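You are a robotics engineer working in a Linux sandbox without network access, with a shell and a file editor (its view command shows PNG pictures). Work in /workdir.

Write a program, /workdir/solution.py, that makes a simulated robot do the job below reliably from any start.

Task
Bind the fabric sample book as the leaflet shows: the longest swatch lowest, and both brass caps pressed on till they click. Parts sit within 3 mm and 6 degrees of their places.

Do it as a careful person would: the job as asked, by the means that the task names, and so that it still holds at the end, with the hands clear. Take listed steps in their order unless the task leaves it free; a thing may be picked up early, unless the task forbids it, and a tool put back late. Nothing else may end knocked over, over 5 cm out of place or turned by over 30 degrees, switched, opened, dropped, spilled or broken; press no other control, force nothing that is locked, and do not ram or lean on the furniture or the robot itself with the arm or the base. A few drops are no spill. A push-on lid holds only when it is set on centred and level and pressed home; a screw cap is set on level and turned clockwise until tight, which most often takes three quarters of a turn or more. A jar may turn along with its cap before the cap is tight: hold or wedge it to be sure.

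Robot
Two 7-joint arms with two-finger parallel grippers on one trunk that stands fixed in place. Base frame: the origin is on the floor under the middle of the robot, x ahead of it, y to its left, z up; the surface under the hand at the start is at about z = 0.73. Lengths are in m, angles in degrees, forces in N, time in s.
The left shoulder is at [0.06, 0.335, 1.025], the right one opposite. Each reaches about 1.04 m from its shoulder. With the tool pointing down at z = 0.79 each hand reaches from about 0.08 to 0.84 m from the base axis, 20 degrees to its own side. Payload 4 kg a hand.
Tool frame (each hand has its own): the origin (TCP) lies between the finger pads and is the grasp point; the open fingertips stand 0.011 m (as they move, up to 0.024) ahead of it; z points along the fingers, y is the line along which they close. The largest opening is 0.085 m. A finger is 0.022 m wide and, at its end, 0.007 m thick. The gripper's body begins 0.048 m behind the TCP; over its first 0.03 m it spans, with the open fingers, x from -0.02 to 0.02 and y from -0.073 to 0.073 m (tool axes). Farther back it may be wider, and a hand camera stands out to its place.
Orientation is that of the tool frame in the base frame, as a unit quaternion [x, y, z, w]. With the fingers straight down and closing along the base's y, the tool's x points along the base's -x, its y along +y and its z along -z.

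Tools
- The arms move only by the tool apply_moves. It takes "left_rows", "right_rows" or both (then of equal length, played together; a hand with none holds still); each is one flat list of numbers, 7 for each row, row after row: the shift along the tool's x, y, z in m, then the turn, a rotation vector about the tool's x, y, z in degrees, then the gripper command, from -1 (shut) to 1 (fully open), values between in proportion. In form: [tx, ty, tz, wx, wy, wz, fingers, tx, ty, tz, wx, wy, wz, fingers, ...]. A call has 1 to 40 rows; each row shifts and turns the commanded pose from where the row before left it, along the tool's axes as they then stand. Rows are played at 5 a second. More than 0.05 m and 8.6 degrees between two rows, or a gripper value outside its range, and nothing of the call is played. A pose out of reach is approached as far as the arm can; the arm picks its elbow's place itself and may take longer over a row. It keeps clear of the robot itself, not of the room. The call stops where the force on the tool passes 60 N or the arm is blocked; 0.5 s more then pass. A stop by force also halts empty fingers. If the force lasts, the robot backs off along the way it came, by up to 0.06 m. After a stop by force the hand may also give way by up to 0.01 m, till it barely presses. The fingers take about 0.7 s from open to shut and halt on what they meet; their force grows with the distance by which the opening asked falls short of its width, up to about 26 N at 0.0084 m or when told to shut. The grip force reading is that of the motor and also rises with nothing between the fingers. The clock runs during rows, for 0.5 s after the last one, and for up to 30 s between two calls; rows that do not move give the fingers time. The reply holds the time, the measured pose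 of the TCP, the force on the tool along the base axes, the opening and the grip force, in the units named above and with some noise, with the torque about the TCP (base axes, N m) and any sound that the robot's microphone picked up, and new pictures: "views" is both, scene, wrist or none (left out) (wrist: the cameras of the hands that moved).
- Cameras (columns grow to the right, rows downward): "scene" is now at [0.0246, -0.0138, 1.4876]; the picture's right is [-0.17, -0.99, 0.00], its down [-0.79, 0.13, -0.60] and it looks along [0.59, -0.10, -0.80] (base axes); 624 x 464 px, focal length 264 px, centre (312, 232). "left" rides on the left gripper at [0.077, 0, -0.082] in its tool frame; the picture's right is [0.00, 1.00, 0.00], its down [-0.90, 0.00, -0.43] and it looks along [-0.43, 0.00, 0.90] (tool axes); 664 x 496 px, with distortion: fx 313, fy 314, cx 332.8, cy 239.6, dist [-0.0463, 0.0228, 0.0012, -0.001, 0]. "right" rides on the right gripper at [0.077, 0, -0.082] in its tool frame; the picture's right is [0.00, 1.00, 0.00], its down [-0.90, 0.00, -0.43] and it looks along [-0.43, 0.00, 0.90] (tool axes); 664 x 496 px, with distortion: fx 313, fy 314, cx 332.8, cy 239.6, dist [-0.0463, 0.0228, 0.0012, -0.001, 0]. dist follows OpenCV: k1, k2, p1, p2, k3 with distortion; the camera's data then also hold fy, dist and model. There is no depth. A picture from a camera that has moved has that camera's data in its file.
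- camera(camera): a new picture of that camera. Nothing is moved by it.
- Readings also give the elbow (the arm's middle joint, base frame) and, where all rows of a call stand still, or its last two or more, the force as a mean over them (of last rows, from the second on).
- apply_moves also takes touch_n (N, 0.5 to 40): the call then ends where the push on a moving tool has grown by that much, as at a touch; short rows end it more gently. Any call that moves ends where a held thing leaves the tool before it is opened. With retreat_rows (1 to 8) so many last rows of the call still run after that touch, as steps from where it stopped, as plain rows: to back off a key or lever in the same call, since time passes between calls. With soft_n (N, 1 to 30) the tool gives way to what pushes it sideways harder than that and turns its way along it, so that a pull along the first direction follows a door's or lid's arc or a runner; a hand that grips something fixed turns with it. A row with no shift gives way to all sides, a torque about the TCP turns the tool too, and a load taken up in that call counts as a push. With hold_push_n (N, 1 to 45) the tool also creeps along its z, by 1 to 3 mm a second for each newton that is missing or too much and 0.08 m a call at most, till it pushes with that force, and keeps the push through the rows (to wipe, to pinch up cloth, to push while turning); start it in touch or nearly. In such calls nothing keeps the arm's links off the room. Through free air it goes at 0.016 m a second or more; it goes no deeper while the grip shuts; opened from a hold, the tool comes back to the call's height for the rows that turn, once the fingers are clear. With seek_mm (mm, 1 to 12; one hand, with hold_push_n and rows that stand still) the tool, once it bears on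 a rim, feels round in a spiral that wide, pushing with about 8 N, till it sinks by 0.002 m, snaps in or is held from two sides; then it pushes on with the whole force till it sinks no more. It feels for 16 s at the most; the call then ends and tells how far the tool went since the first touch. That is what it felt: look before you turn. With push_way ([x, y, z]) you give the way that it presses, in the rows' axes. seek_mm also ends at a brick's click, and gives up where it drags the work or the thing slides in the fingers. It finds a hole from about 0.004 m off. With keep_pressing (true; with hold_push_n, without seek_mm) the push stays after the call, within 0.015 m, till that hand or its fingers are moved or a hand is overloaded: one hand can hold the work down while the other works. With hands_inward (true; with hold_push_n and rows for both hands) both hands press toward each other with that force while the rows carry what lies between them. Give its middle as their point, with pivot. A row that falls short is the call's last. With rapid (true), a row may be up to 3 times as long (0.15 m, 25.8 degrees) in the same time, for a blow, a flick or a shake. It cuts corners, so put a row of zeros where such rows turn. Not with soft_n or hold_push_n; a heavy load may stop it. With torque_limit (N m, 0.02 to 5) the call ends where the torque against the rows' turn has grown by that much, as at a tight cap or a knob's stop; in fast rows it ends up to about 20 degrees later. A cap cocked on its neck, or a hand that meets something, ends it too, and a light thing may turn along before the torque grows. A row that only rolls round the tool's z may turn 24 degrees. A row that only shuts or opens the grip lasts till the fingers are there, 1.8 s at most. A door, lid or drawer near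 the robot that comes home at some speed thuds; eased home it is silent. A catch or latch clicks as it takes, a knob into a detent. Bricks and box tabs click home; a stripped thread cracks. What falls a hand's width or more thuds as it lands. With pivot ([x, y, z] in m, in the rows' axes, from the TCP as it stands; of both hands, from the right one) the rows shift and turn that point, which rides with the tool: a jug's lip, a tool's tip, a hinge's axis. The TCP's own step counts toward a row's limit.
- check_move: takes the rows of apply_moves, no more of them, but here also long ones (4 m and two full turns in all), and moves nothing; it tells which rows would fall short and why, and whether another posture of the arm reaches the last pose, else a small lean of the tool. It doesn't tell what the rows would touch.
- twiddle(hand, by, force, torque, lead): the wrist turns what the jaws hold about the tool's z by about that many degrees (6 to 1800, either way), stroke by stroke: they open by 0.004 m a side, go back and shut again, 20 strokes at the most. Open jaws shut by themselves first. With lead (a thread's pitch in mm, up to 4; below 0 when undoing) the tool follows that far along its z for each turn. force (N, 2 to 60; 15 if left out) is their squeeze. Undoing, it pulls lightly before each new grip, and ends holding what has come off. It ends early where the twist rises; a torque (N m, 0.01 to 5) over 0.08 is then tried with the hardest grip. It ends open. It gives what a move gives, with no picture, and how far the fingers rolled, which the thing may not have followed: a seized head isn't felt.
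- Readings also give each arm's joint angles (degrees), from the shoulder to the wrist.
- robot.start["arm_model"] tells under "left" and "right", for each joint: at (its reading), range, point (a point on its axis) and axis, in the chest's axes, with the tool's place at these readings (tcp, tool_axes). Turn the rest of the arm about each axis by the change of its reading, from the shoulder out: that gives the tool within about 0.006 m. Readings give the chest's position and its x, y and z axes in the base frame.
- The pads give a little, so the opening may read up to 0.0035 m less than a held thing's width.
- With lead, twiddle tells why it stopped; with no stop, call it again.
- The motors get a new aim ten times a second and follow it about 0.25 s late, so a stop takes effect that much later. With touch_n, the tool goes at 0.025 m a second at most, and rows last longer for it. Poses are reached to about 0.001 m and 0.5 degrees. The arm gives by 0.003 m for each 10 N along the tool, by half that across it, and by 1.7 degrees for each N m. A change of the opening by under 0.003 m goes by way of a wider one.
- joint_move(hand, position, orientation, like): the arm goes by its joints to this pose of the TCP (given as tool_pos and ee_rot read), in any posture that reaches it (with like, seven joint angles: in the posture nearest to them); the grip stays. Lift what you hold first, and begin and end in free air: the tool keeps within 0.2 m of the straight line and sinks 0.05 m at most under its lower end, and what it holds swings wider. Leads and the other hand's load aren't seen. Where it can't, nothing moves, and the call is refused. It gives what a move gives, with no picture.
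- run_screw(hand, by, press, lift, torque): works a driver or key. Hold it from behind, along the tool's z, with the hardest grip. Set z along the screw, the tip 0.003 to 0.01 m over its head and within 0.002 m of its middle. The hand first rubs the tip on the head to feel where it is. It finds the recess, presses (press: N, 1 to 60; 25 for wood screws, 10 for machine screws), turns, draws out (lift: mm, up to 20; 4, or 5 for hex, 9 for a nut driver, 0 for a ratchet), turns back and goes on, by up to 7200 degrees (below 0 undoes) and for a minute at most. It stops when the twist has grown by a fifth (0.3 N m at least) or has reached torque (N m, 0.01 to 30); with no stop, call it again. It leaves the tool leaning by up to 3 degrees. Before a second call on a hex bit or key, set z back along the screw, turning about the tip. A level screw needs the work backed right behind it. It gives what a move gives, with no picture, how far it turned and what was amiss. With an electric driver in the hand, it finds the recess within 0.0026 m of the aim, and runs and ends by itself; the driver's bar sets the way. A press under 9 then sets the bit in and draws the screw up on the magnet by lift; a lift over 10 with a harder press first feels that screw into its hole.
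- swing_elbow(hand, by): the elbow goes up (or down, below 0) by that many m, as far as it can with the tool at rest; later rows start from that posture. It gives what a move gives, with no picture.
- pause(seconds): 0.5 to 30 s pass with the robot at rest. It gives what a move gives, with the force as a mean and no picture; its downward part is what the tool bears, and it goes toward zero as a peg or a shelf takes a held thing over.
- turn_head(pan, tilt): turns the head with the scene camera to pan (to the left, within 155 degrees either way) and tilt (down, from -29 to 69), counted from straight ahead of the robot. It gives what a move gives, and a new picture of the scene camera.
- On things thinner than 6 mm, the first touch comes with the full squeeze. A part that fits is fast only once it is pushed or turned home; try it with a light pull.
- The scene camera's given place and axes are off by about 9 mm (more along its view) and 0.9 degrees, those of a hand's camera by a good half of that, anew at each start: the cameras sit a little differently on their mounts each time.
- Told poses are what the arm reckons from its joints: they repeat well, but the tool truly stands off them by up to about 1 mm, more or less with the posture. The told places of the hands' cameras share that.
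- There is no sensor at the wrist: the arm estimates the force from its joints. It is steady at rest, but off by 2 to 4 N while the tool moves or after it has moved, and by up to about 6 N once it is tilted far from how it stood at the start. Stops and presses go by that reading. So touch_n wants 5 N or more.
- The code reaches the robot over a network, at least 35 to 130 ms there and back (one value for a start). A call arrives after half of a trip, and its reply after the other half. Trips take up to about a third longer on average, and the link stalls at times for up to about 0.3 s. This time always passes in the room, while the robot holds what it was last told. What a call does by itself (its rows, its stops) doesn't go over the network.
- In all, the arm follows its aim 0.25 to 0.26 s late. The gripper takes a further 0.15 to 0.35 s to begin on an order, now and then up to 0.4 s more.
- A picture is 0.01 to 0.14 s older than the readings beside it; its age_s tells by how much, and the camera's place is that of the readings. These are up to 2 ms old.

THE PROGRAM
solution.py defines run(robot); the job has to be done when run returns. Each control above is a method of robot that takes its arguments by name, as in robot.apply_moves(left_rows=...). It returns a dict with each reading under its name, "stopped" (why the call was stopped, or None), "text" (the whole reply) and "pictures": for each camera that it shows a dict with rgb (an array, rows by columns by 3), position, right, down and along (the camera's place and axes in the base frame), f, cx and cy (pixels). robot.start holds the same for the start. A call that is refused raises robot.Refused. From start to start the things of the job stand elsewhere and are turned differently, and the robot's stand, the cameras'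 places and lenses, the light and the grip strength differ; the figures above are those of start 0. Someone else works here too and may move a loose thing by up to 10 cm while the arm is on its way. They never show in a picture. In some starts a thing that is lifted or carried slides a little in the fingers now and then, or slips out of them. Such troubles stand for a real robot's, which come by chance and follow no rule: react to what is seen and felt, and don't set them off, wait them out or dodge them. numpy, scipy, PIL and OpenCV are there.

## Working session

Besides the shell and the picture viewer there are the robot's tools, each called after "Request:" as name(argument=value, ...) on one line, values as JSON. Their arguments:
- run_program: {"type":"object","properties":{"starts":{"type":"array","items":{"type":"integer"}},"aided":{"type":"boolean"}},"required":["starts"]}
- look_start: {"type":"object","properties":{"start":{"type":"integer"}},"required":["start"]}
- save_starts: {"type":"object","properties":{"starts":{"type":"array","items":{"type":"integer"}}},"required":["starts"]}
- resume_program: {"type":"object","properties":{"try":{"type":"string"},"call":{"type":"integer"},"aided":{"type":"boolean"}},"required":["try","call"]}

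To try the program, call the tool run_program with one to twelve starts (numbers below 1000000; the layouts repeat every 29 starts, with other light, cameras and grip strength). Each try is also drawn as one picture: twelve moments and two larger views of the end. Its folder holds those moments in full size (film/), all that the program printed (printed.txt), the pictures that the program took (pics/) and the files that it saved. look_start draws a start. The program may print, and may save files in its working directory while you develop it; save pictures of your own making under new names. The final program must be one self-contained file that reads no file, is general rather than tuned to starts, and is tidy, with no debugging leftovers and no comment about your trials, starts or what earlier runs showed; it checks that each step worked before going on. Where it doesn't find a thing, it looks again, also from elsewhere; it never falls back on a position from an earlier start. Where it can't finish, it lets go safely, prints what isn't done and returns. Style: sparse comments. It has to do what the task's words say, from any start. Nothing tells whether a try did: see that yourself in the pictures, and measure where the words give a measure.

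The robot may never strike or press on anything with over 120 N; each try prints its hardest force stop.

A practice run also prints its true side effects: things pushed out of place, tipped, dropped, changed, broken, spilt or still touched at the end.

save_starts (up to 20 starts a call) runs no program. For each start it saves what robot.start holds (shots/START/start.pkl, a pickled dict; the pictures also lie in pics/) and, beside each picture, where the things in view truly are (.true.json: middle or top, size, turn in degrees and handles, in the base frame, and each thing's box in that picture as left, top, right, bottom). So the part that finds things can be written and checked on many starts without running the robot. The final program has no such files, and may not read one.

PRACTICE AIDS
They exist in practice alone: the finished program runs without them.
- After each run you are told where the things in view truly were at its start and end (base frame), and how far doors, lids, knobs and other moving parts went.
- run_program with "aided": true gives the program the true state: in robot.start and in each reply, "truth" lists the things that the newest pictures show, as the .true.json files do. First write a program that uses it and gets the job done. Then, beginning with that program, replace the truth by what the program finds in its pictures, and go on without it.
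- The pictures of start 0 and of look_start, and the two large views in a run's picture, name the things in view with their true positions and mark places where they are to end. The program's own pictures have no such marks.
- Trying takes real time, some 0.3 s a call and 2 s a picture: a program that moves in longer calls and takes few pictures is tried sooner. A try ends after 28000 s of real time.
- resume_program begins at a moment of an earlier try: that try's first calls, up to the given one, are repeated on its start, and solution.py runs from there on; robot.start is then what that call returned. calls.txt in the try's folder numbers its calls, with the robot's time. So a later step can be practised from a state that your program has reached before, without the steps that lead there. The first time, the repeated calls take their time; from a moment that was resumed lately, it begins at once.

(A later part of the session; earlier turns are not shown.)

```bash
cd /workdir && cat src/f_hand.py src/g_plan.py
```

```text
class Trouble(Exception):
    """A step did not work out."""


class Stuck(Trouble):
    """An arm fell short of its goal."""


def attitude(heading, lean, roll=0.0):
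    """Fingers down and leaning toward the heading; the camera is on the heading's side."""
    return Rotation.from_euler("ZYX", [heading, -lean, 180 + roll], degrees=True)


class Hand:
    def __init__(self, robot, side):
        self.robot, self.side = robot, side
        self.outward = 1 if side == "left" else -1
        self.shoulder = np.array([0.06, 0.335 * self.outward, robot.start["chest position"][2]])
        self.note(robot.start)
        self.load, self.held = None, None
        self.opening = self.width
        self.posture = self.joints[:6] + [0.0]
        self.mount, self.white, self.table = np.zeros(6), np.zeros(3), NOMINAL_TABLE
        self.camera = inverse(self.pose) @ self.view(robot.start).pose
        self.heard, self.lag = [], 0.0

    def note(self, reply):
        self.pose = frame(reply[self.side + "_tool_pos"], turn=Rotation.from_quat(reply[self.side + "_ee_rot"]))
        self.width = reply[self.side + "_gripper_width"]
        self.joints = [float(angle) for angle in reply[self.side + "_joint angles"]]

    def angles(self, pose):
        """Heading, lean and roll, with the heading counted within the wrist's range."""
        heading, pitch, roll = (rotation(pose) * attitude(0, 0).inv()).as_euler("ZYX", degrees=True)
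        middle = -35 * self.outward
        return np.array([middle + wrap(heading - middle), -pitch, roll])

    def strain(self, pose):
        """Zero for a pose within easy reach, over 1 for one out of reach."""
        stretch = np.linalg.norm(carry(pose, [0, 0, -0.3095]) - self.shoulder)
        twist = abs(self.angles(pose)[0] + 35 * self.outward)
        return max(0.0, (stretch - 0.68) / 0.045, (0.36 - stretch) / 0.06, (twist - 140) / 25)

    def lowest(self, pose):
        """The height of the lowest corner of the fingers and of their load."""
        points = fingertips(min(self.opening, self.width))
        if self.load:
            points = np.vstack([points, carry(self.held, corners_of(self.load))])
        return carry(pose, points)[:, 2].min()

    def call(self, control, **arguments):
        try:
            reply = control(**arguments)
        except self.robot.Refused as refusal:
            raise Stuck(f"a move was refused: {refusal}") from refusal
        self.note(reply)
        self.heard += re.findall(r"snap|click|pop", " ".join(re.findall(r"heard:.*", reply["text"])))
        if self.load and not self.grips(self.load):
            name, self.load = self.load.name, None
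            raise Trouble(f"the {name} slipped out of the fingers")
        return reply

    def order(self, rows):
        fingers = np.clip(2 * self.opening / WIDE_OPEN - 1, -1, 1)
        return {self.side + "_rows": [float(value) for row in rows for value in (*row, fingers)]}

    def play(self, rows, **options):
        """Plays the rows and tells whether they were stopped."""
        return any(self.call(self.robot.apply_moves, **self.order(rows[first:first + 40]), **options)["stopped"]
                   for first in range(0, len(rows), 40))

    def grips(self, part):
        return self.width > max(2 * part.half - 3 * MM, 0.008)

    def rows_to(self, goal, stride, turn):
        aim = shifted(self.pose, -UP * self.lag)
        start, end = self.angles(aim), self.angles(goal)
        count = int(max(gap(aim, goal) / stride, np.abs(end - start).sum() / turn)) + 1
        way = [frame(aim[:3, 3] + share * (goal - aim)[:3, 3], turn=attitude(*(start + share * (end - start))))
               for share in np.linspace(0, 1, count + 1)]
        steps = [inverse(before) @ after for before, after in zip(way, way[1:])]
        return [np.r_[step[:3, 3], np.degrees(rotation(step).as_rotvec())] for step in steps]

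    def reaches(self, goal):
        """Whether the arm gets there from its present posture."""
        text = self.robot.check_move(**self.order(self.rows_to(goal, 0.08, 20)))["text"]
        shortfalls = re.findall(r"short by ([\d.]+) m and ([\d.]+) deg", text)
        return all(float(way) < 5 * MM and float(turn) < 4 for way, turn in shortfalls)

    def step(self, goal, stride=0.04, wait=1, **options):
        rows, self.lag = self.rows_to(goal, stride, 8), 0.0
        return self.play(rows + [np.zeros(6)] * wait, **options)

    def move(self, goal, within=4 * MM, stride=0.04):
        """Goes to the pose through free air, and corrects until it is there."""
        for _ in range(4):
            stopped = self.step(goal, stride)
            if not stopped and is_near(self.pose, goal, within, within / MM):
                return
            if stopped:
                break
        if not is_near(self.pose, goal, 5 * MM, 4):
            raise Stuck(f"the {self.side} arm did not get where it should")

    def feel(self, goal, force=6):
        """Goes down toward the pose until it touches; gives how far it stayed short."""
        stopped = self.step(goal, 0.02, 0, touch_n=force)
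        short = self.pose[2, 3] - goal[2, 3]
        self.lag = short if short > 1 * MM and not stopped else 0.0
        return short

    def wriggle(self):
        rim = np.vstack([np.zeros(3), circle(1.2 * MM, 6), [1.2 * MM, 0, 0], np.zeros(3)])
        self.play([np.r_[step, 0, 0, 0] for step in np.diff(rim, axis=0) @ self.pose[:3, :3]])

    def press(self, force):
        down = self.pose[:3, :3].T @ -UP
        self.play([np.zeros(6)] * 10, hold_push_n=force, push_way=[float(value) for value in down])

    def set_fingers(self, opening):
        self.opening = opening
        self.play([np.zeros(6)])

    def let_go(self, opening):
        self.load = None
        self.set_fingers(opening)

    def above(self, pose):
        """The pose, raised if need be till the fingers and their load clear the posts."""
        return shifted(pose, UP * max(self.table + CLEAR_HEIGHT - self.lowest(pose), 0))

    def rise(self):
        if gap(self.above(self.pose), self.pose) > 3 * MM:
            self.move(self.above(self.pose), stride=0.02)

    def travel(self, goal, opening=None, within=4 * MM):
        """Goes over the goal at a clear height, from an easy posture if need be."""
        self.rise()
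        if opening is not None and not self.load:
            self.opening = opening
        goal, wrist_flipped = self.above(goal), self.joints[5] * np.sign(self.posture[5]) < -25
        if wrist_flipped and not self.load or not self.reaches(goal):
            self.unwind()
            if not self.reaches(goal):
                raise Stuck(f"the {self.side} arm cannot reach that far")
        self.move(goal, within)

    def home(self):
        return frame([0.42, 0.40 * self.outward, self.table + 0.24], turn=attitude(0, 20))

    def park(self):
        if not is_near(self.pose, self.home(), 0.02, 10):
            self.travel(self.home(), within=0.01)

    def unwind(self):
        """Goes home by the joints, into the posture of the start; if that is refused, once more from over there."""
        home = self.home()
        for way in (shifted(self.pose, UP * max(home[2, 3] - self.pose[2, 3], 0)), home):
            self.step(way)
            with contextlib.suppress(Stuck):
                return self.call(self.robot.joint_move, hand=self.side, position=home[:3, 3].tolist(),
                                 orientation=rotation(home).as_quat().tolist(), like=self.posture)
        return None

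    def viewpoint(self, target, distance, heading, lean):
        """The tool's pose from which the camera looks at the target."""
        pose = frame(turn=attitude(heading, lean))
        return shifted(pose, target - carry(pose @ self.camera, [0, 0, distance]))

    def view(self, reply):
        width = self.width + (5 * MM if self.load else 0)
        return View(reply["pictures"][self.side], self.pose, width, self.mount, self.white)

    def look(self):
        return self.view(self.robot.camera(camera=self.side))

    def look_from(self, pose, opening):
        """The view from this pose, or None if the arm does not get there."""
        with contextlib.suppress(Stuck):
            if self.strain(pose) < 1:
                self.travel(pose, opening)
                return self.look()
        return None


Sight = namedtuple("Sight", "view pose pixels white")


def sight_headers(view, table):
    """The headers that the view shows from steeply above, with the pixels of their holes."""
    sights = []
    for _, found in see_swatches(view, table):
        pixels = [hole_pixel(view, hole) for hole in carry(found.pose, HOLES + UP * SWATCHES[0].high)]
        steep = view.eye[2] - table > np.linalg.norm((view.eye - found.pose[:3, 3])[:2])
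        if steep and all(pixel is not None for pixel in pixels):
            sights.append(Sight(view, found.pose, np.array(pixels), np.median(card_colours(view, found.pose), 0)))
    return sights


def calibrate(sights, table, doubt):
    """The camera's true mount, its white and the table's height, from headers seen in several views."""
    sightings, places = [], []
    for view, pose, pixels, _ in sights:
        same = [index for index, place in enumerate(places) if is_near(place, pose, 0.03, 20)]
        places += [] if same else [pose]
        sightings.append((view, same[0] if same else len(places) - 1, pixels))
    if len(sightings) < len(places) + 8:
        return None

    def misses(trial):
        holes = [carry(frame([x, y, trial[6] + REST_HEIGHT + SWATCHES[0].high], np.degrees(yaw)), HOLES)
                 for x, y, yaw in trial[7:].reshape(-1, 3)]
        seen = [view.project(holes[index], view.mounted(trial[:6])) - pixels for view, index, pixels in sightings]
        return np.r_[np.ravel(seen), 0.3 * trial[:6] / slack(8, 8, 1, 1), 0.3 * (trial[6] - table) / doubt]

    values = np.r_[np.zeros(6), table, np.ravel([[*pose[:2, 3], np.radians(yaw_of(pose))] for pose in places])]
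    for loss in ("soft_l1", "cauchy"):
        result = least_squares(misses, values, loss=loss, f_scale=0.5, x_scale="jac", max_nfev=30)
        values = result.x
    if np.percentile(np.abs(result.fun), 75) > 0.7:
        return None
    return values[:6], np.median([sight.white for sight in sights], 0), values[6]


Grasp = namedtuple("Grasp", "hand part lying tool opening direct", defaults=[True])
Choices = namedtuple("Choices", "turns backs depths openings")
# The costs from which a grasp is doubtful, and out of the question.
DOUBTFUL, HOPELESS = 12.0, 25.0
LEANS = (20, 27, 13, 34, 6, 41, 0, -10, -20)
RUN_UP = 5 * MM


def hold(part, lean, back, depth):
    """The tool's pose in the part's frame: gripping that far behind its origin, and that far under it."""
    sin, cos = np.sin(np.radians(lean)), np.cos(np.radians(lean))
    lead = np.sign(sin) * min(17 * MM * abs(sin), 11 * MM * cos - 3.5 * MM)
    tip = frame([lead - back, 0, 11 * MM * abs(sin) - depth], turn=attitude(0, lean))
    return tip @ frame([0, 0, -finger_reach(2 * part.half)])


def poking(point, heading, lean):
    """The tool's pose with the lowest edge of the shut fingers on the point."""
    turn = frame(turn=attitude(heading, lean))
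    return shifted(turn, point - carry(turn, [-11 * MM * min(lean / 5, 0.9), 0, finger_reach(0)]))


def clearance(tool, opening, closed, obstacles):
    """How near the hand comes to the obstacles as it goes down to the pose and closes."""
    height = obstacles[:, 2] - carry(tool, fingertips(closed))[:, 2].min()
    distance = np.linalg.norm((obstacles - tool[:3, 3])[:, :2], axis=1)
    near = obstacles[(height > -3 * MM) & (distance < np.minimum(0.07 + 1.2 * height, 0.18))]
    between = [near + step * MM * tool[:3, 0] * [1, 1, 0] for step in (-2, 2)]
    swept = np.vstack([near - UP * rise * MM for rise in (0, 5, 11, 19, 30, 45)] + between + [tool[:3, 3] - UP])
    x, y, z = carry(inverse(tool), swept).T
    back = finger_reach(closed) - z
    half, thick = (np.interp(back, FINGER[:, 0], FINGER[:, k]) for k in (1, 2))
    # Heights are known better than places, so room under the fingertips counts for more.
    fingers = np.max([np.abs(x) - half, np.abs(y) - opening / 2 - thick, closed / 2 - np.abs(y), -back, -3 * back], 0)
    body = np.max([np.abs(x) - 0.022, np.abs(y) - 0.073, z + 0.048], 0)
    wrist = np.maximum(np.hypot(x, y) - 0.045, z + 0.078)
    camera = np.linalg.norm([x - 0.077, y, z + 0.092], axis=0) - 0.033
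    return float(np.min([fingers, body, wrist, camera]))


def crowding(tool, opening, closed, obstacles):
    room = clearance(tool, opening, closed, obstacles)
    return max(5 * MM - room, 0) / (1.5 * MM) + 9 * (room < 1.5 * MM) if room > -2.5 * MM else np.inf


def hemming(point, obstacles):
    """A cost for a place that is not free on all sides."""
    room = np.linalg.norm((obstacles[obstacles[:, 2] > point[2] + 4 * MM] - point)[:, :2], axis=1).min()
    return max(30 * MM - room, 0) / (0.6 * MM)


def effort(hand, tool, tried=()):
    """A cost for the pose: low within easy reach of this arm, high where a grip has failed."""
    strain, heading = hand.strain(tool), hand.angles(tool)[0]
    if strain >= 1:
        return np.inf
    failures = sum(is_near(tool, other, 8 * MM, 30) for other in tried)
    return 3 * strain ** 2 + abs(heading) / 300 + abs(tool[1, 3] - hand.shoulder[1]) + 1.5 * failures


def roomiest(options, obstacles):
    """Of options that are a cost, a grasp and more, the best once its room is counted; or None."""
    best, least = None, HOPELESS
    for cost, grasp, *more in sorted(options, key=lambda option: option[0]):
        if cost < least:
            cost += crowding(grasp.tool, grasp.opening, 2 * grasp.part.half, obstacles)
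            if cost < least:
                best, least = (cost, grasp, *more), cost
    return best


def grasp_choices(part):
    if part is CAP:
        return Choices(range(-180, 180, 20), np.array([0, 4, -4]) * MM, [-2 * MM], [30 * MM, 24 * MM])
    openings = 2 * part.half + np.array([16, 10, 6]) * MM
    if part is BAR:
        return Choices((0, 180), np.array([0, 6, -6]) * MM, [1 * MM, -2 * MM], openings)
    return Choices([0], np.arange(-5 * MM, -part.back - 7 * MM, 10 * MM), np.array([3, 0.5, -1.5]) * MM, openings)


def rightings(part, pose):
    """Turns about the lower edge of a part that lies aslant, which bring the hand nearer to upright."""
    side, roll = np.sign(pose[2, 1]), abs(np.degrees(np.arcsin(np.clip(pose[2, 1], -1, 1))))
    edge = frame([0, -side * part.half, 0])
    return [(angle, edge @ frame(turn=Rotation.from_euler("x", -side * angle, degrees=True)) @ inverse(edge))
            for angle in (0, 10, 20) if angle < roll + 2]


def grips(part, lying):
    """Ways to hold the part: a cost, its pose, the tool's pose on it, the depth, and whether that suits the posts."""
    choices = grasp_choices(part)
    for turn, depth in itertools.product(choices.turns, choices.depths):
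        pose = lying @ frame(yaw=turn)
        # A shallow grip on a swatch holds best with the fingers nearly upright, near its middle.
        shallow = part in SWATCHES and depth < 1 * MM
        best_lean, best_back = (10, -0.4 * (part.front + part.back)) if shallow else (20, 15 * MM)
        for (angle, righting), lean, back in itertools.product(rightings(part, pose), LEANS, choices.backs):
            cost = abs(back - best_back) / 0.04 + (back < 10 * MM) if part in SWATCHES else abs(back) / 0.005
            cost += abs(lean - best_lean) / 14 + angle / 15
            handy = lean >= 0 and back < 70 * MM and angle == 0
            yield cost, pose, righting @ hold(part, lean, back, depth), depth, handy


def choose_grasp(hands, part, lying, seat, home, obstacles, tried):
    """The cost of the best grasp, and that grasp or None. An awkward one serves only to bring the part back home."""
    options = []
    for hand, (cost, pose, grip, depth, handy) in itertools.product(hands, grips(part, lying)):
        direct = handy and hand.strain(seat @ grip) < 1
        goal, tool = seat if direct else home, pose @ grip
        if goal is None or max(hand.strain(goal @ grip), hand.strain(tool)) >= 1:
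            continue
        _, lean, roll = hand.angles(tool)
        cost += (effort(hand, tool, tried) + 3 * hand.strain(goal @ grip) ** 2 + 1.5 * (not direct)
                 + max(abs(lean - 20) - 25, 0) / 5 + max(abs(roll) - 20, 0) / 10)
        for rank, opening in enumerate(grasp_choices(part).openings):
            tips = carry(tool, np.vstack([fingertips(opening), fingertips(2 * part.half)]))
            lift = max(hand.table + 0.7 * MM - tips[:, 2].min(), 0)
            overlap = (part.high + depth - lift) / MM
            extra = 0.5 * rank + np.interp(overlap, [0.5, 1.8, 3, 4.5, 9], [HOPELESS, DOUBTFUL, 3.5, 1.5, 0])
            options.append((cost + extra, Grasp(hand, part, pose, shifted(tool, UP * lift), opening, direct)))
    return roomiest(options, obstacles) or (HOPELESS, None)


def choose_turnover(hands, lying, places, obstacles, tried):
    """A grip on a strayed cap, and the pose to let it go in at a free place, a step nearer to upright.

    A cap falls onto the nearest of its flat poses. One on its side is easiest to stand up with its mouth ahead.
    """
    mouth, middle = -lying[:3, 2], middle_of(CAP, lying)
    on_side = abs(mouth[2]) < 0.7
    footing = frame(middle - UP * CAP.half, np.degrees(np.arctan2(mouth[1], mouth[0])))
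    options = []
    for hand in hands:
        releases = [frame(place[:3, 3] + UP * 9 * MM, turn=attitude(heading, lean)) @ frame([0, 0, -0.021])
                    for place in places for heading in range(-180, 180, 30) for lean in range(-28, 60, 7)]
        costs = np.array([effort(hand, tool) + max(abs(hand.angles(tool)[1] - 12) - 25, 0) / 15 for tool in releases])
        costs += [crowding(tool, 22 * MM, 0, obstacles) if cost < np.inf else 0 for tool, cost in zip(releases, costs)]
        turns = np.array(releases)[:, :3, :3]
        for lean, turn, back, depth in itertools.product(range(-21, 50, 7), range(0, 360, 90 if on_side else 20),
                                                         np.array([0, 4, -4]) * MM, np.array([-1, -9.5]) * MM):
            tool = footing @ frame(yaw=turn) @ hold(CAP, lean, back, depth)
            x, _, z = carry(inverse(tool), middle)
            beside = np.hypot(max(abs(x) - 11 * MM, 0), max(z - finger_reach(2 * CAP.half), 0))
            if beside > 3 * MM or depth < -CAP.half and on_side and turn % 180 == 0:
                continue
            ahead, _, rise = (turns @ (tool[:3, :3].T @ mouth)).T
            slant = np.degrees(np.arcsin(np.clip(rise, -1, 1)))
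            totals = costs + np.select([slant < -64, np.abs(slant) > 26], [(slant + 90) / 20, np.inf],
                                       np.abs(slant) / 20 + 4.5 + 2 * (1 - ahead))
            best = np.argmin(totals)
            cost = (totals[best] + effort(hand, tool, tried)
                    + abs(lean - 14) / 30 + abs(back) / 0.006 + (beside - depth) / 0.005)
            pose = frame(turn=rotation(releases[best])) @ inverse(tool) @ lying
            pose = shifted(pose, carry(releases[best], [0, 0, 0.021]) - middle_of(CAP, pose))
            options += [(cost + 0.5 * rank, Grasp(hand, CAP, lying, tool, opening), pose)
                        for rank, opening in enumerate(grasp_choices(CAP).openings)]
    return roomiest(options, obstacles) or (HOPELESS, None, None)


def slide_path(part, pose, way, solids, bounds):
    """The poses that the part takes when it slides this way along what it brushes, until it is stopped."""
    def straying(place):
        middle, margin = middle_of(part, place)[:2], [0.085 if part is BOARD else 0.02, 0.02]
        return np.max([bounds[0, :2] + margin - middle, middle + margin - bounds[1, :2]], initial=0)

    body = np.vstack([spread(part, 4 * MM, height, 1 * MM) for height in (part.low + 2 * MM, part.high - 1 * MM)])
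    path, touching = [pose], are_inside(carry(pose, body), solids).sum()
    for _ in range(32):
        steps = [shifted(path[-1], (5 * way + aside * np.cross(UP, way)) * MM) for aside in (0, 1.5, -1.5)]
        counts = [are_inside(carry(step, body), solids).sum() for step in steps]
        step = steps[np.argmin(counts)]
        if min(counts) > touching + 4 or straying(step) > straying(pose) + 2 * MM:
            break
        path.append(step)
    return path


def slides(part, pose, count, solids, bounds):
    """Ways in which the part can slide, each with several shifts along it."""
    for way in carry(frame(yaw=yaw_of(pose)), circle(1.0, count)):
        path = slide_path(part, pose, way, solids, bounds)
        for index in sorted({min(index, len(path) - 1) for index in (3, 5, 8, 12, 17, 24, 32)} - {0, 1}):
            yield way, (path[index] - pose)[:3, 3]


def book_slides(hands, board, others, bounds):
    """Ways to take the book by its posts and slide it."""
    shifts = [shift for _, shift in slides(BOARD, board, 8, others, bounds)]
    for shift, hand, turn, lean in itertools.product(shifts, hands, (0, 180), (10, 25, 40)):
        tool = board @ frame(yaw=turn) @ hold(POSTS, lean, 0, -36 * MM)
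        yield lean / 50, Grasp(hand, POSTS, board, tool, 2 * POSTS.half + 14 * MM), shift


def shoves(hands, part, pose, others, bounds):
    """Ways to push the part by an edge with shut fingers. Leaning fingers would ride up on what lies ahead of them."""
    stances = [(0, 0)] + [(turn, lean) for turn in (90, -90, 180) for lean in (0, 15, 30)]
    for (way, shift), hand, (turn, lean) in itertools.product(slides(part, pose, 4, others, bounds), hands, stances):
        inward = np.round(way @ frame(yaw=yaw_of(pose))[:3, :3])
        middle = [(part.front + part.back) / 2, 0, (6 if part is CAP else 1.5) * MM]
        edge = carry(pose, middle - inward * [(part.front - part.back) / 2, part.half, 0])
        tool = poking(edge, np.degrees(np.arctan2(way[1], way[0])) + turn, lean)
        tool = shifted(tool, -way * (((carry(tool, fingertips(0)) - edge) @ way).max() + RUN_UP))
        yield 1 + lean / 30, Grasp(hand, part, pose, tool, 0.0), shift


def choose_shift(options, obstacles, tried, cost_after):
    """The grasp and shift that best free a wedged part, or None. Where none frees it, a long one changes most."""
    best, least = None, 1.5 * HOPELESS
    for cost, grasp, shift in sorted(options, key=lambda option: np.linalg.norm(option[2])):
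        before = [other.tool for other in tried if other and other.part is grasp.part]
        way = [shifted(grasp.tool, share * shift) for share in (0, 0.5, 1)]
        cost += effort(grasp.hand, way[0], before) + effort(grasp.hand, way[-1]) + 1.5 * len(before)
        if cost < least:
            cost += max(crowding(tool, grasp.opening, grasp.opening / 2, obstacles[grasp.part]) for tool in way)
        if cost < least:
            after = cost_after(grasp.part, *shift)
            cost += after + np.linalg.norm(shift) / (0.05 if after < HOPELESS else -0.05)
        if cost < least:
            best, least = (grasp, shift), cost
    return best
```

```bash
cd /workdir && sed -n 1,330p src/h_job.py
```

```text
# How an arm looks at the swatches first: heading, lean and the camera's distance.
SURVEY = [(0, 25, 0.36), (-80, 15, 0.27), (-35, 38, 0.24), (0, 12, 0.22), (40, 30, 0.30), (80, 20, 0.25),
          (0, 40, 0.28), (-55, 10, 0.32), (25, 10, 0.26)]
# Where it looks in a search, and from where around a strayed cap.
BENCH = grid((0.47, 0.66), (-0.24, 0, 0.24), [0])
EXAMINATION = np.array([(0, 0, 0), (-0.1, 0, 0), (0, 0.11, 0), (0.08, 0, 0), (0, -0.11, 0)])


class Binder:
    def __init__(self, robot):
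        self.hands = [Hand(robot, "left"), Hand(robot, "right")]
        self.hand, self.calibrated = self.hands[0], []
        self.board = None
        self.lying, self.homes, self.places, self.mirages = {}, {}, [], []
        self.fixtures, self.bounds = [], np.outer([-np.inf, np.inf], [1, 1, 1])
        self.stack, self.capped, self.clicks = [], set(), 0
        self.grasp, self.tried, self.shifts, self.troubled = None, [], [], False

    def bind(self):
        self.survey()
        for part in LAYERS:
            self.insist(f"put the {part.name} on the posts", self.lay, part)
            self.stack.append(part)
        for index in range(len(HOLES)):
            self.insist("press a cap on till it clicks", self.cap, index)
        if self.heard("pop"):
            for index in range(len(HOLES)):
                self.insist("press a loosened cap home", self.tighten, index)
        self.finish()

    def insist(self, what, step, subject):
        self.tried, self.shifts = [], []
        for attempt in range(10):
            try:
                return step(subject, attempt)
            except (Trouble, ValueError) as trouble:
                print(f"Trying again to {what}: {trouble}.")
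                self.troubled = True
                self.make_safe()
        raise Trouble(f"could not {what}")

    def missing(self):
        return [part.name for part in LAYERS[len(self.stack):] + [CAP] * (len(HOLES) - len(self.capped))]

    def heard(self, *sounds):
        return sum(sound in sounds for hand in self.hands for sound in hand.heard)

    def use(self, hand):
        for other in self.hands:
            if other is not hand:
                other.park()
        self.hand = hand
        return hand

    def finish(self):
        self.make_safe()
        with contextlib.suppress(Trouble):
            if self.board is not None:
                self.hand.travel(self.hand.viewpoint(self.board[:3, 3], 0.38, 0, 40), within=0.01)

    # Finding things

    def survey(self):
        for hand in self.hands:
            self.insist(f"make out the kit with the {hand.side} camera", self.prepare, hand)
        self.homes = {part: self.lying[part][0] for part in LAYERS if self.lying.get(part)}
        if BAR in self.homes:
            self.homes[BAR] = frame(self.homes[BAR][:3, 3], wrap(yaw_of(self.homes[BAR]), 180))
        self.places = list(self.lying.get(CAP, []))
        kit = np.vstack([carry(pose, corners_of(part)) for part, pose in self.solids()])
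        self.bounds = np.array([kit.min(0), kit.max(0)])
        self.fixtures = rests_under(self.homes) + [leaflet_at(self.bounds[1, 0] + 0.022, self.hand.table)]

    def prepare(self, hand, _):
        """Calibrates the hand's camera, and notes the things that it sees meanwhile."""
        self.use(hand).park()
        views, sights, solved = self.look_round(hand)
        self.adopt(hand, views, *solved)
        self.calibrated = self.hands[:self.hands.index(hand) + 1]
        table = self.touch_board(hand)
        board = self.board
        self.adopt(hand, views, *(calibrate(sights, table, 0.2 * MM) or solved))
        self.board = frame([*board[:2, 3], hand.table - BOARD.low], yaw_of(board))

    def look_round(self, hand):
        """Views the headers on this arm's side from enough directions to calibrate its camera."""
        views, sights = [], []
        for index, (heading, lean, distance) in enumerate(SURVEY + SURVEY):
            headers = np.array([sight.pose[:3, 3] for sight in sights])
            if len(headers) > 1:
                side = headers[headers[:, 1] * hand.outward > (headers[:, 1] * hand.outward).max() - 0.12]
                middle = (side.min(0) + side.max(0)) / 2
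            else:
                middle = np.array([0.6, (0.05, 0.2, -0.1)[index % 3] * hand.outward, hand.table])
            heading *= hand.outward
            target = carry(frame(middle, heading), [-0.06, 0, 0])
            view = hand.look_from(hand.viewpoint(target, distance, heading, lean), 0.0)
            if view:
                views.append(view)
                sights += sight_headers(view, hand.table)
                solved = len(views) > 5 and calibrate(sights, hand.table, 5 * MM)
                if solved:
                    return views, sights, solved
        raise Trouble("the swatches were not found")

    def adopt(self, hand, views, mount, white, table):
        hand.mount, hand.white, hand.table = mount, white, table
        for view in views:
            view.white = white
            view.set_mount(mount)
            self.take_in(view, [BOARD, BAR, CAP] + SWATCHES)

    def touch_board(self, hand):
        """The table's height as this arm feels it on the empty board."""
        felt = [hand.table]
        for _ in range(3):
            if self.board is None:
                self.search(BOARD)
            self.look_at_book()
            pose = self.pressing_pose(self.use(hand), carry(self.board, [-0.09, 0, 0]), 0)
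            hand.travel(pose, 0.0)
            touched = hand.feel(shifted(pose, -UP * 8 * MM)) > 1.5 * MM
            height = hand.lowest(hand.pose) + BOARD.low
            hand.rise()
            if touched and min(abs(height - other) for other in felt) < 2.5 * MM:
                return height
            felt += [height] if touched else []
        return hand.table

    def take_in(self, view, parts):
        """Notes where the view shows these parts, and gives those that it shows."""
        table, seen = self.hand.table, []
        if BOARD in parts:
            for found in sorted(see_boards(view, table, self.capped), key=lambda item: item.score)[-1:]:
                self.board = found.pose
                seen.append(BOARD)
        sights = [(CAP, found) for found in see_caps(view, table, self.troubled)] if CAP in parts else []
        sights += [(BAR, see_bar(view, table, self.troubled))] if BAR in parts else []
        wanted = [part for part in parts if part in SWATCHES]
        if wanted:
            sights += see_swatches(view, table)
        if len(wanted) == 1:
            sights.append((wanted[0], see_fallen(view, table, wanted[0])))
        for part, found in sorted((sight for sight in sights if sight[1]), key=lambda sight: sight[1].score):
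            if part not in self.stack and not self.is_false(view, part, found.pose):
                self.remember(part, self.resting(view, part, found))
                seen.append(part)
        return seen

    def loose(self):
        return [(part, pose) for part, poses in self.lying.items() for pose in poses]

    def solids(self):
        """All known things of the kit, with their poses."""
        if self.board is None:
            return self.loose()
        layers = [(part, shifted(self.board, UP * level * SWATCHES[0].high)) for level, part in enumerate(self.stack)]
        caps = [(CAP, self.seat(index)) for index in self.capped]
        return self.loose() + [(BOARD, self.board), (POSTS, self.board)] + layers + caps

    def supports(self, part, pose):
        """The heights of the things that lie under the part's middle."""
        tops = []
        for other, place in self.solids():
            x, y, z = middle_of(part, inverse(place) @ pose)
            if other is not part and other.back < x < other.front and abs(y) < other.half and z > other.high - 3 * MM:
                tops.append(place[2, 3] + other.high)
        return sorted(tops)

    def resting(self, view, part, found):
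        """The pose of a part, made level unless it lies partly on the plate of a rest."""
        table = self.hand.table
        on_plate = are_inside(np.array([[*middle_of(part, found.pose)[:2], table + 1.5 * MM]]), self.fixtures)[0]
        floor = table + on_plate * (REST.high - REST.low)
        levels = self.supports(part, found.pose)[-1:] or [floor, table + REST_HEIGHT]
        pose = levelled(view, part, found, levels)
        sunk = are_inside(carry(pose, spread(part, 6 * MM, 2 * MM, 4 * MM)), self.fixtures).sum() > 3
        pose = found.pose if sunk else pose
        return shifted(pose, UP * max(table - carry(pose, corners_of(part))[:, 2].min(), 0))

    def is_false(self, view, part, pose):
        """Whether a sight is really one of the book, of the leaflet, or of something already found to be no cap."""
        if self.board is None or part in SWATCHES:
            return False
        if part is BAR:
            x, y, z = carry(inverse(self.board), pose[:3, 3])
            return z < 0 and abs(y) < 0.02 and BOARD.back < x < BOARD.front
        posts = carry(self.board, np.vstack([HOLES + UP * z for z in np.linspace(0, POST_HEIGHT, 7)]))
        others = [*posts, *self.mirages]
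        return pose[0, 3] > self.bounds[1, 0] + 0.05 \
            or min(np.linalg.norm(view.raised(middle_of(CAP, pose), other[2]) - other) for other in others) < 7 * MM

    def remember(self, part, pose):
        self.forget(part, pose)
        self.lying[part].insert(0, pose)

    def forget(self, part, pose):
        self.lying[part] = [other for other in self.lying.get(part, []) if part is CAP
                            and np.linalg.norm((middle_of(CAP, other) - middle_of(CAP, pose))[:2]) > 14 * MM]

    def search(self, part):
        """Looks for the part, first around the working hand, then over the whole bench."""
        here = carry(self.hand.pose, [0, 0, 0]) * [1, 1, 0]
        spots = [(here * [0, 1, 0] + [np.clip(here[0], 0.45, 0.70), 0, 0], 0.27)]
        spots += [(spot, 0.28) for spot in sorted(BENCH, key=lambda spot: np.linalg.norm(spot - here))]
        for heading, lean in ((0, 25), (50, 20), (-50, 20)):
            for spot, distance in spots:
                poses = [(hand, hand.viewpoint(spot + UP * hand.table, distance, heading, lean))
                         for hand in self.calibrated]
                hand, pose = min(poses, key=lambda item: item[0].strain(item[1]) + 0.5 * (item[0] is not self.hand))
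                view = self.use(hand).look_from(pose, WIDE_OPEN)
                if view and part in self.take_in(view, [part, BOARD]):
                    return
        self.mirages = []
        raise Trouble(f"the {part.name} was not found")

    def examine_cap(self, pose):
        """Looks at a strayed cap from several sides, to tell how high it lies and which way up."""
        middle, obstacles = middle_of(CAP, pose), self.obstacles()
        spots = [spot for spot in middle + EXAMINATION
                 if spot[1] == middle[1] or self.bounds[0, 1] < spot[1] < self.bounds[1, 1]]
        rounds = []
        for hand in self.hands:
            poses = [hand.above(hand.viewpoint(spot, 0.17, 0, 25)) for spot in spots]
            rounds.append((hand, [pose for pose in poses
                                  if hand.strain(pose) < 1 and clearance(pose, WIDE_OPEN, WIDE_OPEN, obstacles) > 0]))
        hand, poses = max(rounds, key=lambda item: len(item[1]) + 0.5 * (item[0] is self.hand))
        views = [self.use(hand).look_from(viewpoint, WIDE_OPEN) for viewpoint in poses]
        found = see_strayed_cap([view for view in views if view], middle, hand.table)
        if found is None:
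            self.mirages.append(middle)
        return found

    def find_posts(self, view, capped=None):
        found = fit_posts(view, self.board, self.capped if capped is None else capped)
        if found:
            tips = view.raised(carry(found.pose, UP * POST_HEIGHT), self.hand.table - BOARD.low + POST_HEIGHT)
            self.board = frame(tips - UP * POST_HEIGHT, yaw_of(found.pose))
        return found is not None

    def view_of(self, place):
        """A close view of this place from above."""
        target = carry(frame(place[:3, 3], yaw_of(place)), [-0.012, 0, 0.03])
        poses = [(hand, hand.viewpoint(target, 0.16, heading, lean))
                 for hand in self.calibrated for heading in (yaw_of(place), 0) for lean in (22, 32, 42)]
        hand, pose = min(poses, key=lambda item: 3 * item[0].strain(item[1]) + (item[0] is not self.hand))
        self.use(hand).travel(pose, 0.07)
        return hand.look()

    def look_at_book(self):
        """A view of the posts from above, wherever the board now is."""
        for _ in range(3):
            view = self.view_of(self.board)
            if self.find_posts(view):
                return view
            if not self.take_in(view, [BOARD]):
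                self.search(BOARD)
        raise Trouble("the posts were not found")

    # Picking up and putting down

    def seat(self, index=None):
        """Where the next layer, or the cap of this post, belongs."""
        return self.board @ frame(UP * sum(part.high for part in self.stack) + (0 if index is None else HOLES[index]))

    def obstacles(self):
        return top_points(self.solids() + self.fixtures)

    def plan(self, hands, part, pose, seat):
        home = self.homes.get(part)
        if home is not None and gap(home, pose) < 15 * MM and tilt_of(pose) < 5:
            home = None
        return choose_grasp(hands, part, pose, seat, home, self.obstacles(), self.tried)

    def locate(self, part):
        """Takes the next known pose of the part, after a search if need be. A fallen cap is stood up first."""
        for _ in range(8):
            if not self.lying.get(part):
                self.search(part)
            pose = self.lying[part][0]
            self.forget(part, pose)
            if part is CAP and self.troubled:
                pose = self.examine_cap(pose)
                if pose is None:
                    continue
                self.forget(CAP, pose)
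                if tilt_of(pose) > 30:
                    self.turn_over(pose)
                    continue
            return pose
        raise Trouble(f"the {part.name} could not be made ready to take")

    def turn_over(self, pose):
        places = [place for place in self.places if not self.supports(CAP, shifted(place, UP))
                  and all(gap(place, other) > 0.025 for other in self.lying[CAP])] or [frame(pose[:3, 3])]
        cost, grasp, release = choose_turnover(self.hands, pose, places, self.obstacles(), self.tried)
        if self.is_wedged(cost):
            self.make_room(CAP, pose)
            return
        hand = self.go_over(grasp)
        self.grab(grasp)
        release = shifted(release, UP * (hand.table - carry(release, corners_of(CAP))[:, 2].min()))
        hand.travel(self.carrying(release))
        self.set_down(release)
        self.remember(CAP, release)
        self.tried.pop()

    def go_over(self, grasp):
        self.tried.append(grasp.tool)
        self.use(grasp.hand).travel(grasp.tool, grasp.opening)
        self.tried.pop()
        return grasp.hand

    def confirm(self, view, part, pose):
        """The pose in which the view shows the part near the expected one, or None."""
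        guesses = [shifted(pose, view.raised(pose[:3, 3], pose[2, 3] + rise) - pose[:3, 3])
                   for rise in ([0] if part is CAP else [0, 0.006, -0.006, 0.012, -0.012])]
        sigma = slack(3, 0.5, 1, 1) if part is CAP else slack(3, 4, 1 if part is BAR else 4, 3)
        found = refit(view, part, guesses, sigma)
        if part is BAR and found and found.score < 0.8:
            other = see_bar(view, self.hand.table, self.troubled)
            found = other if other and other.score > found.score and gap(other.pose, pose) < 0.025 else found
        if found and found.score > (0.6 if part is BAR else 0.7):
            return self.resting(view, part, found)
        self.take_in(view, [part])
        return None

    def approach(self, part, seat_of):
        """Goes over the part until a fresh picture shows it where the grasp expects it, with room for the fingers."""
        for _ in range(10):
```

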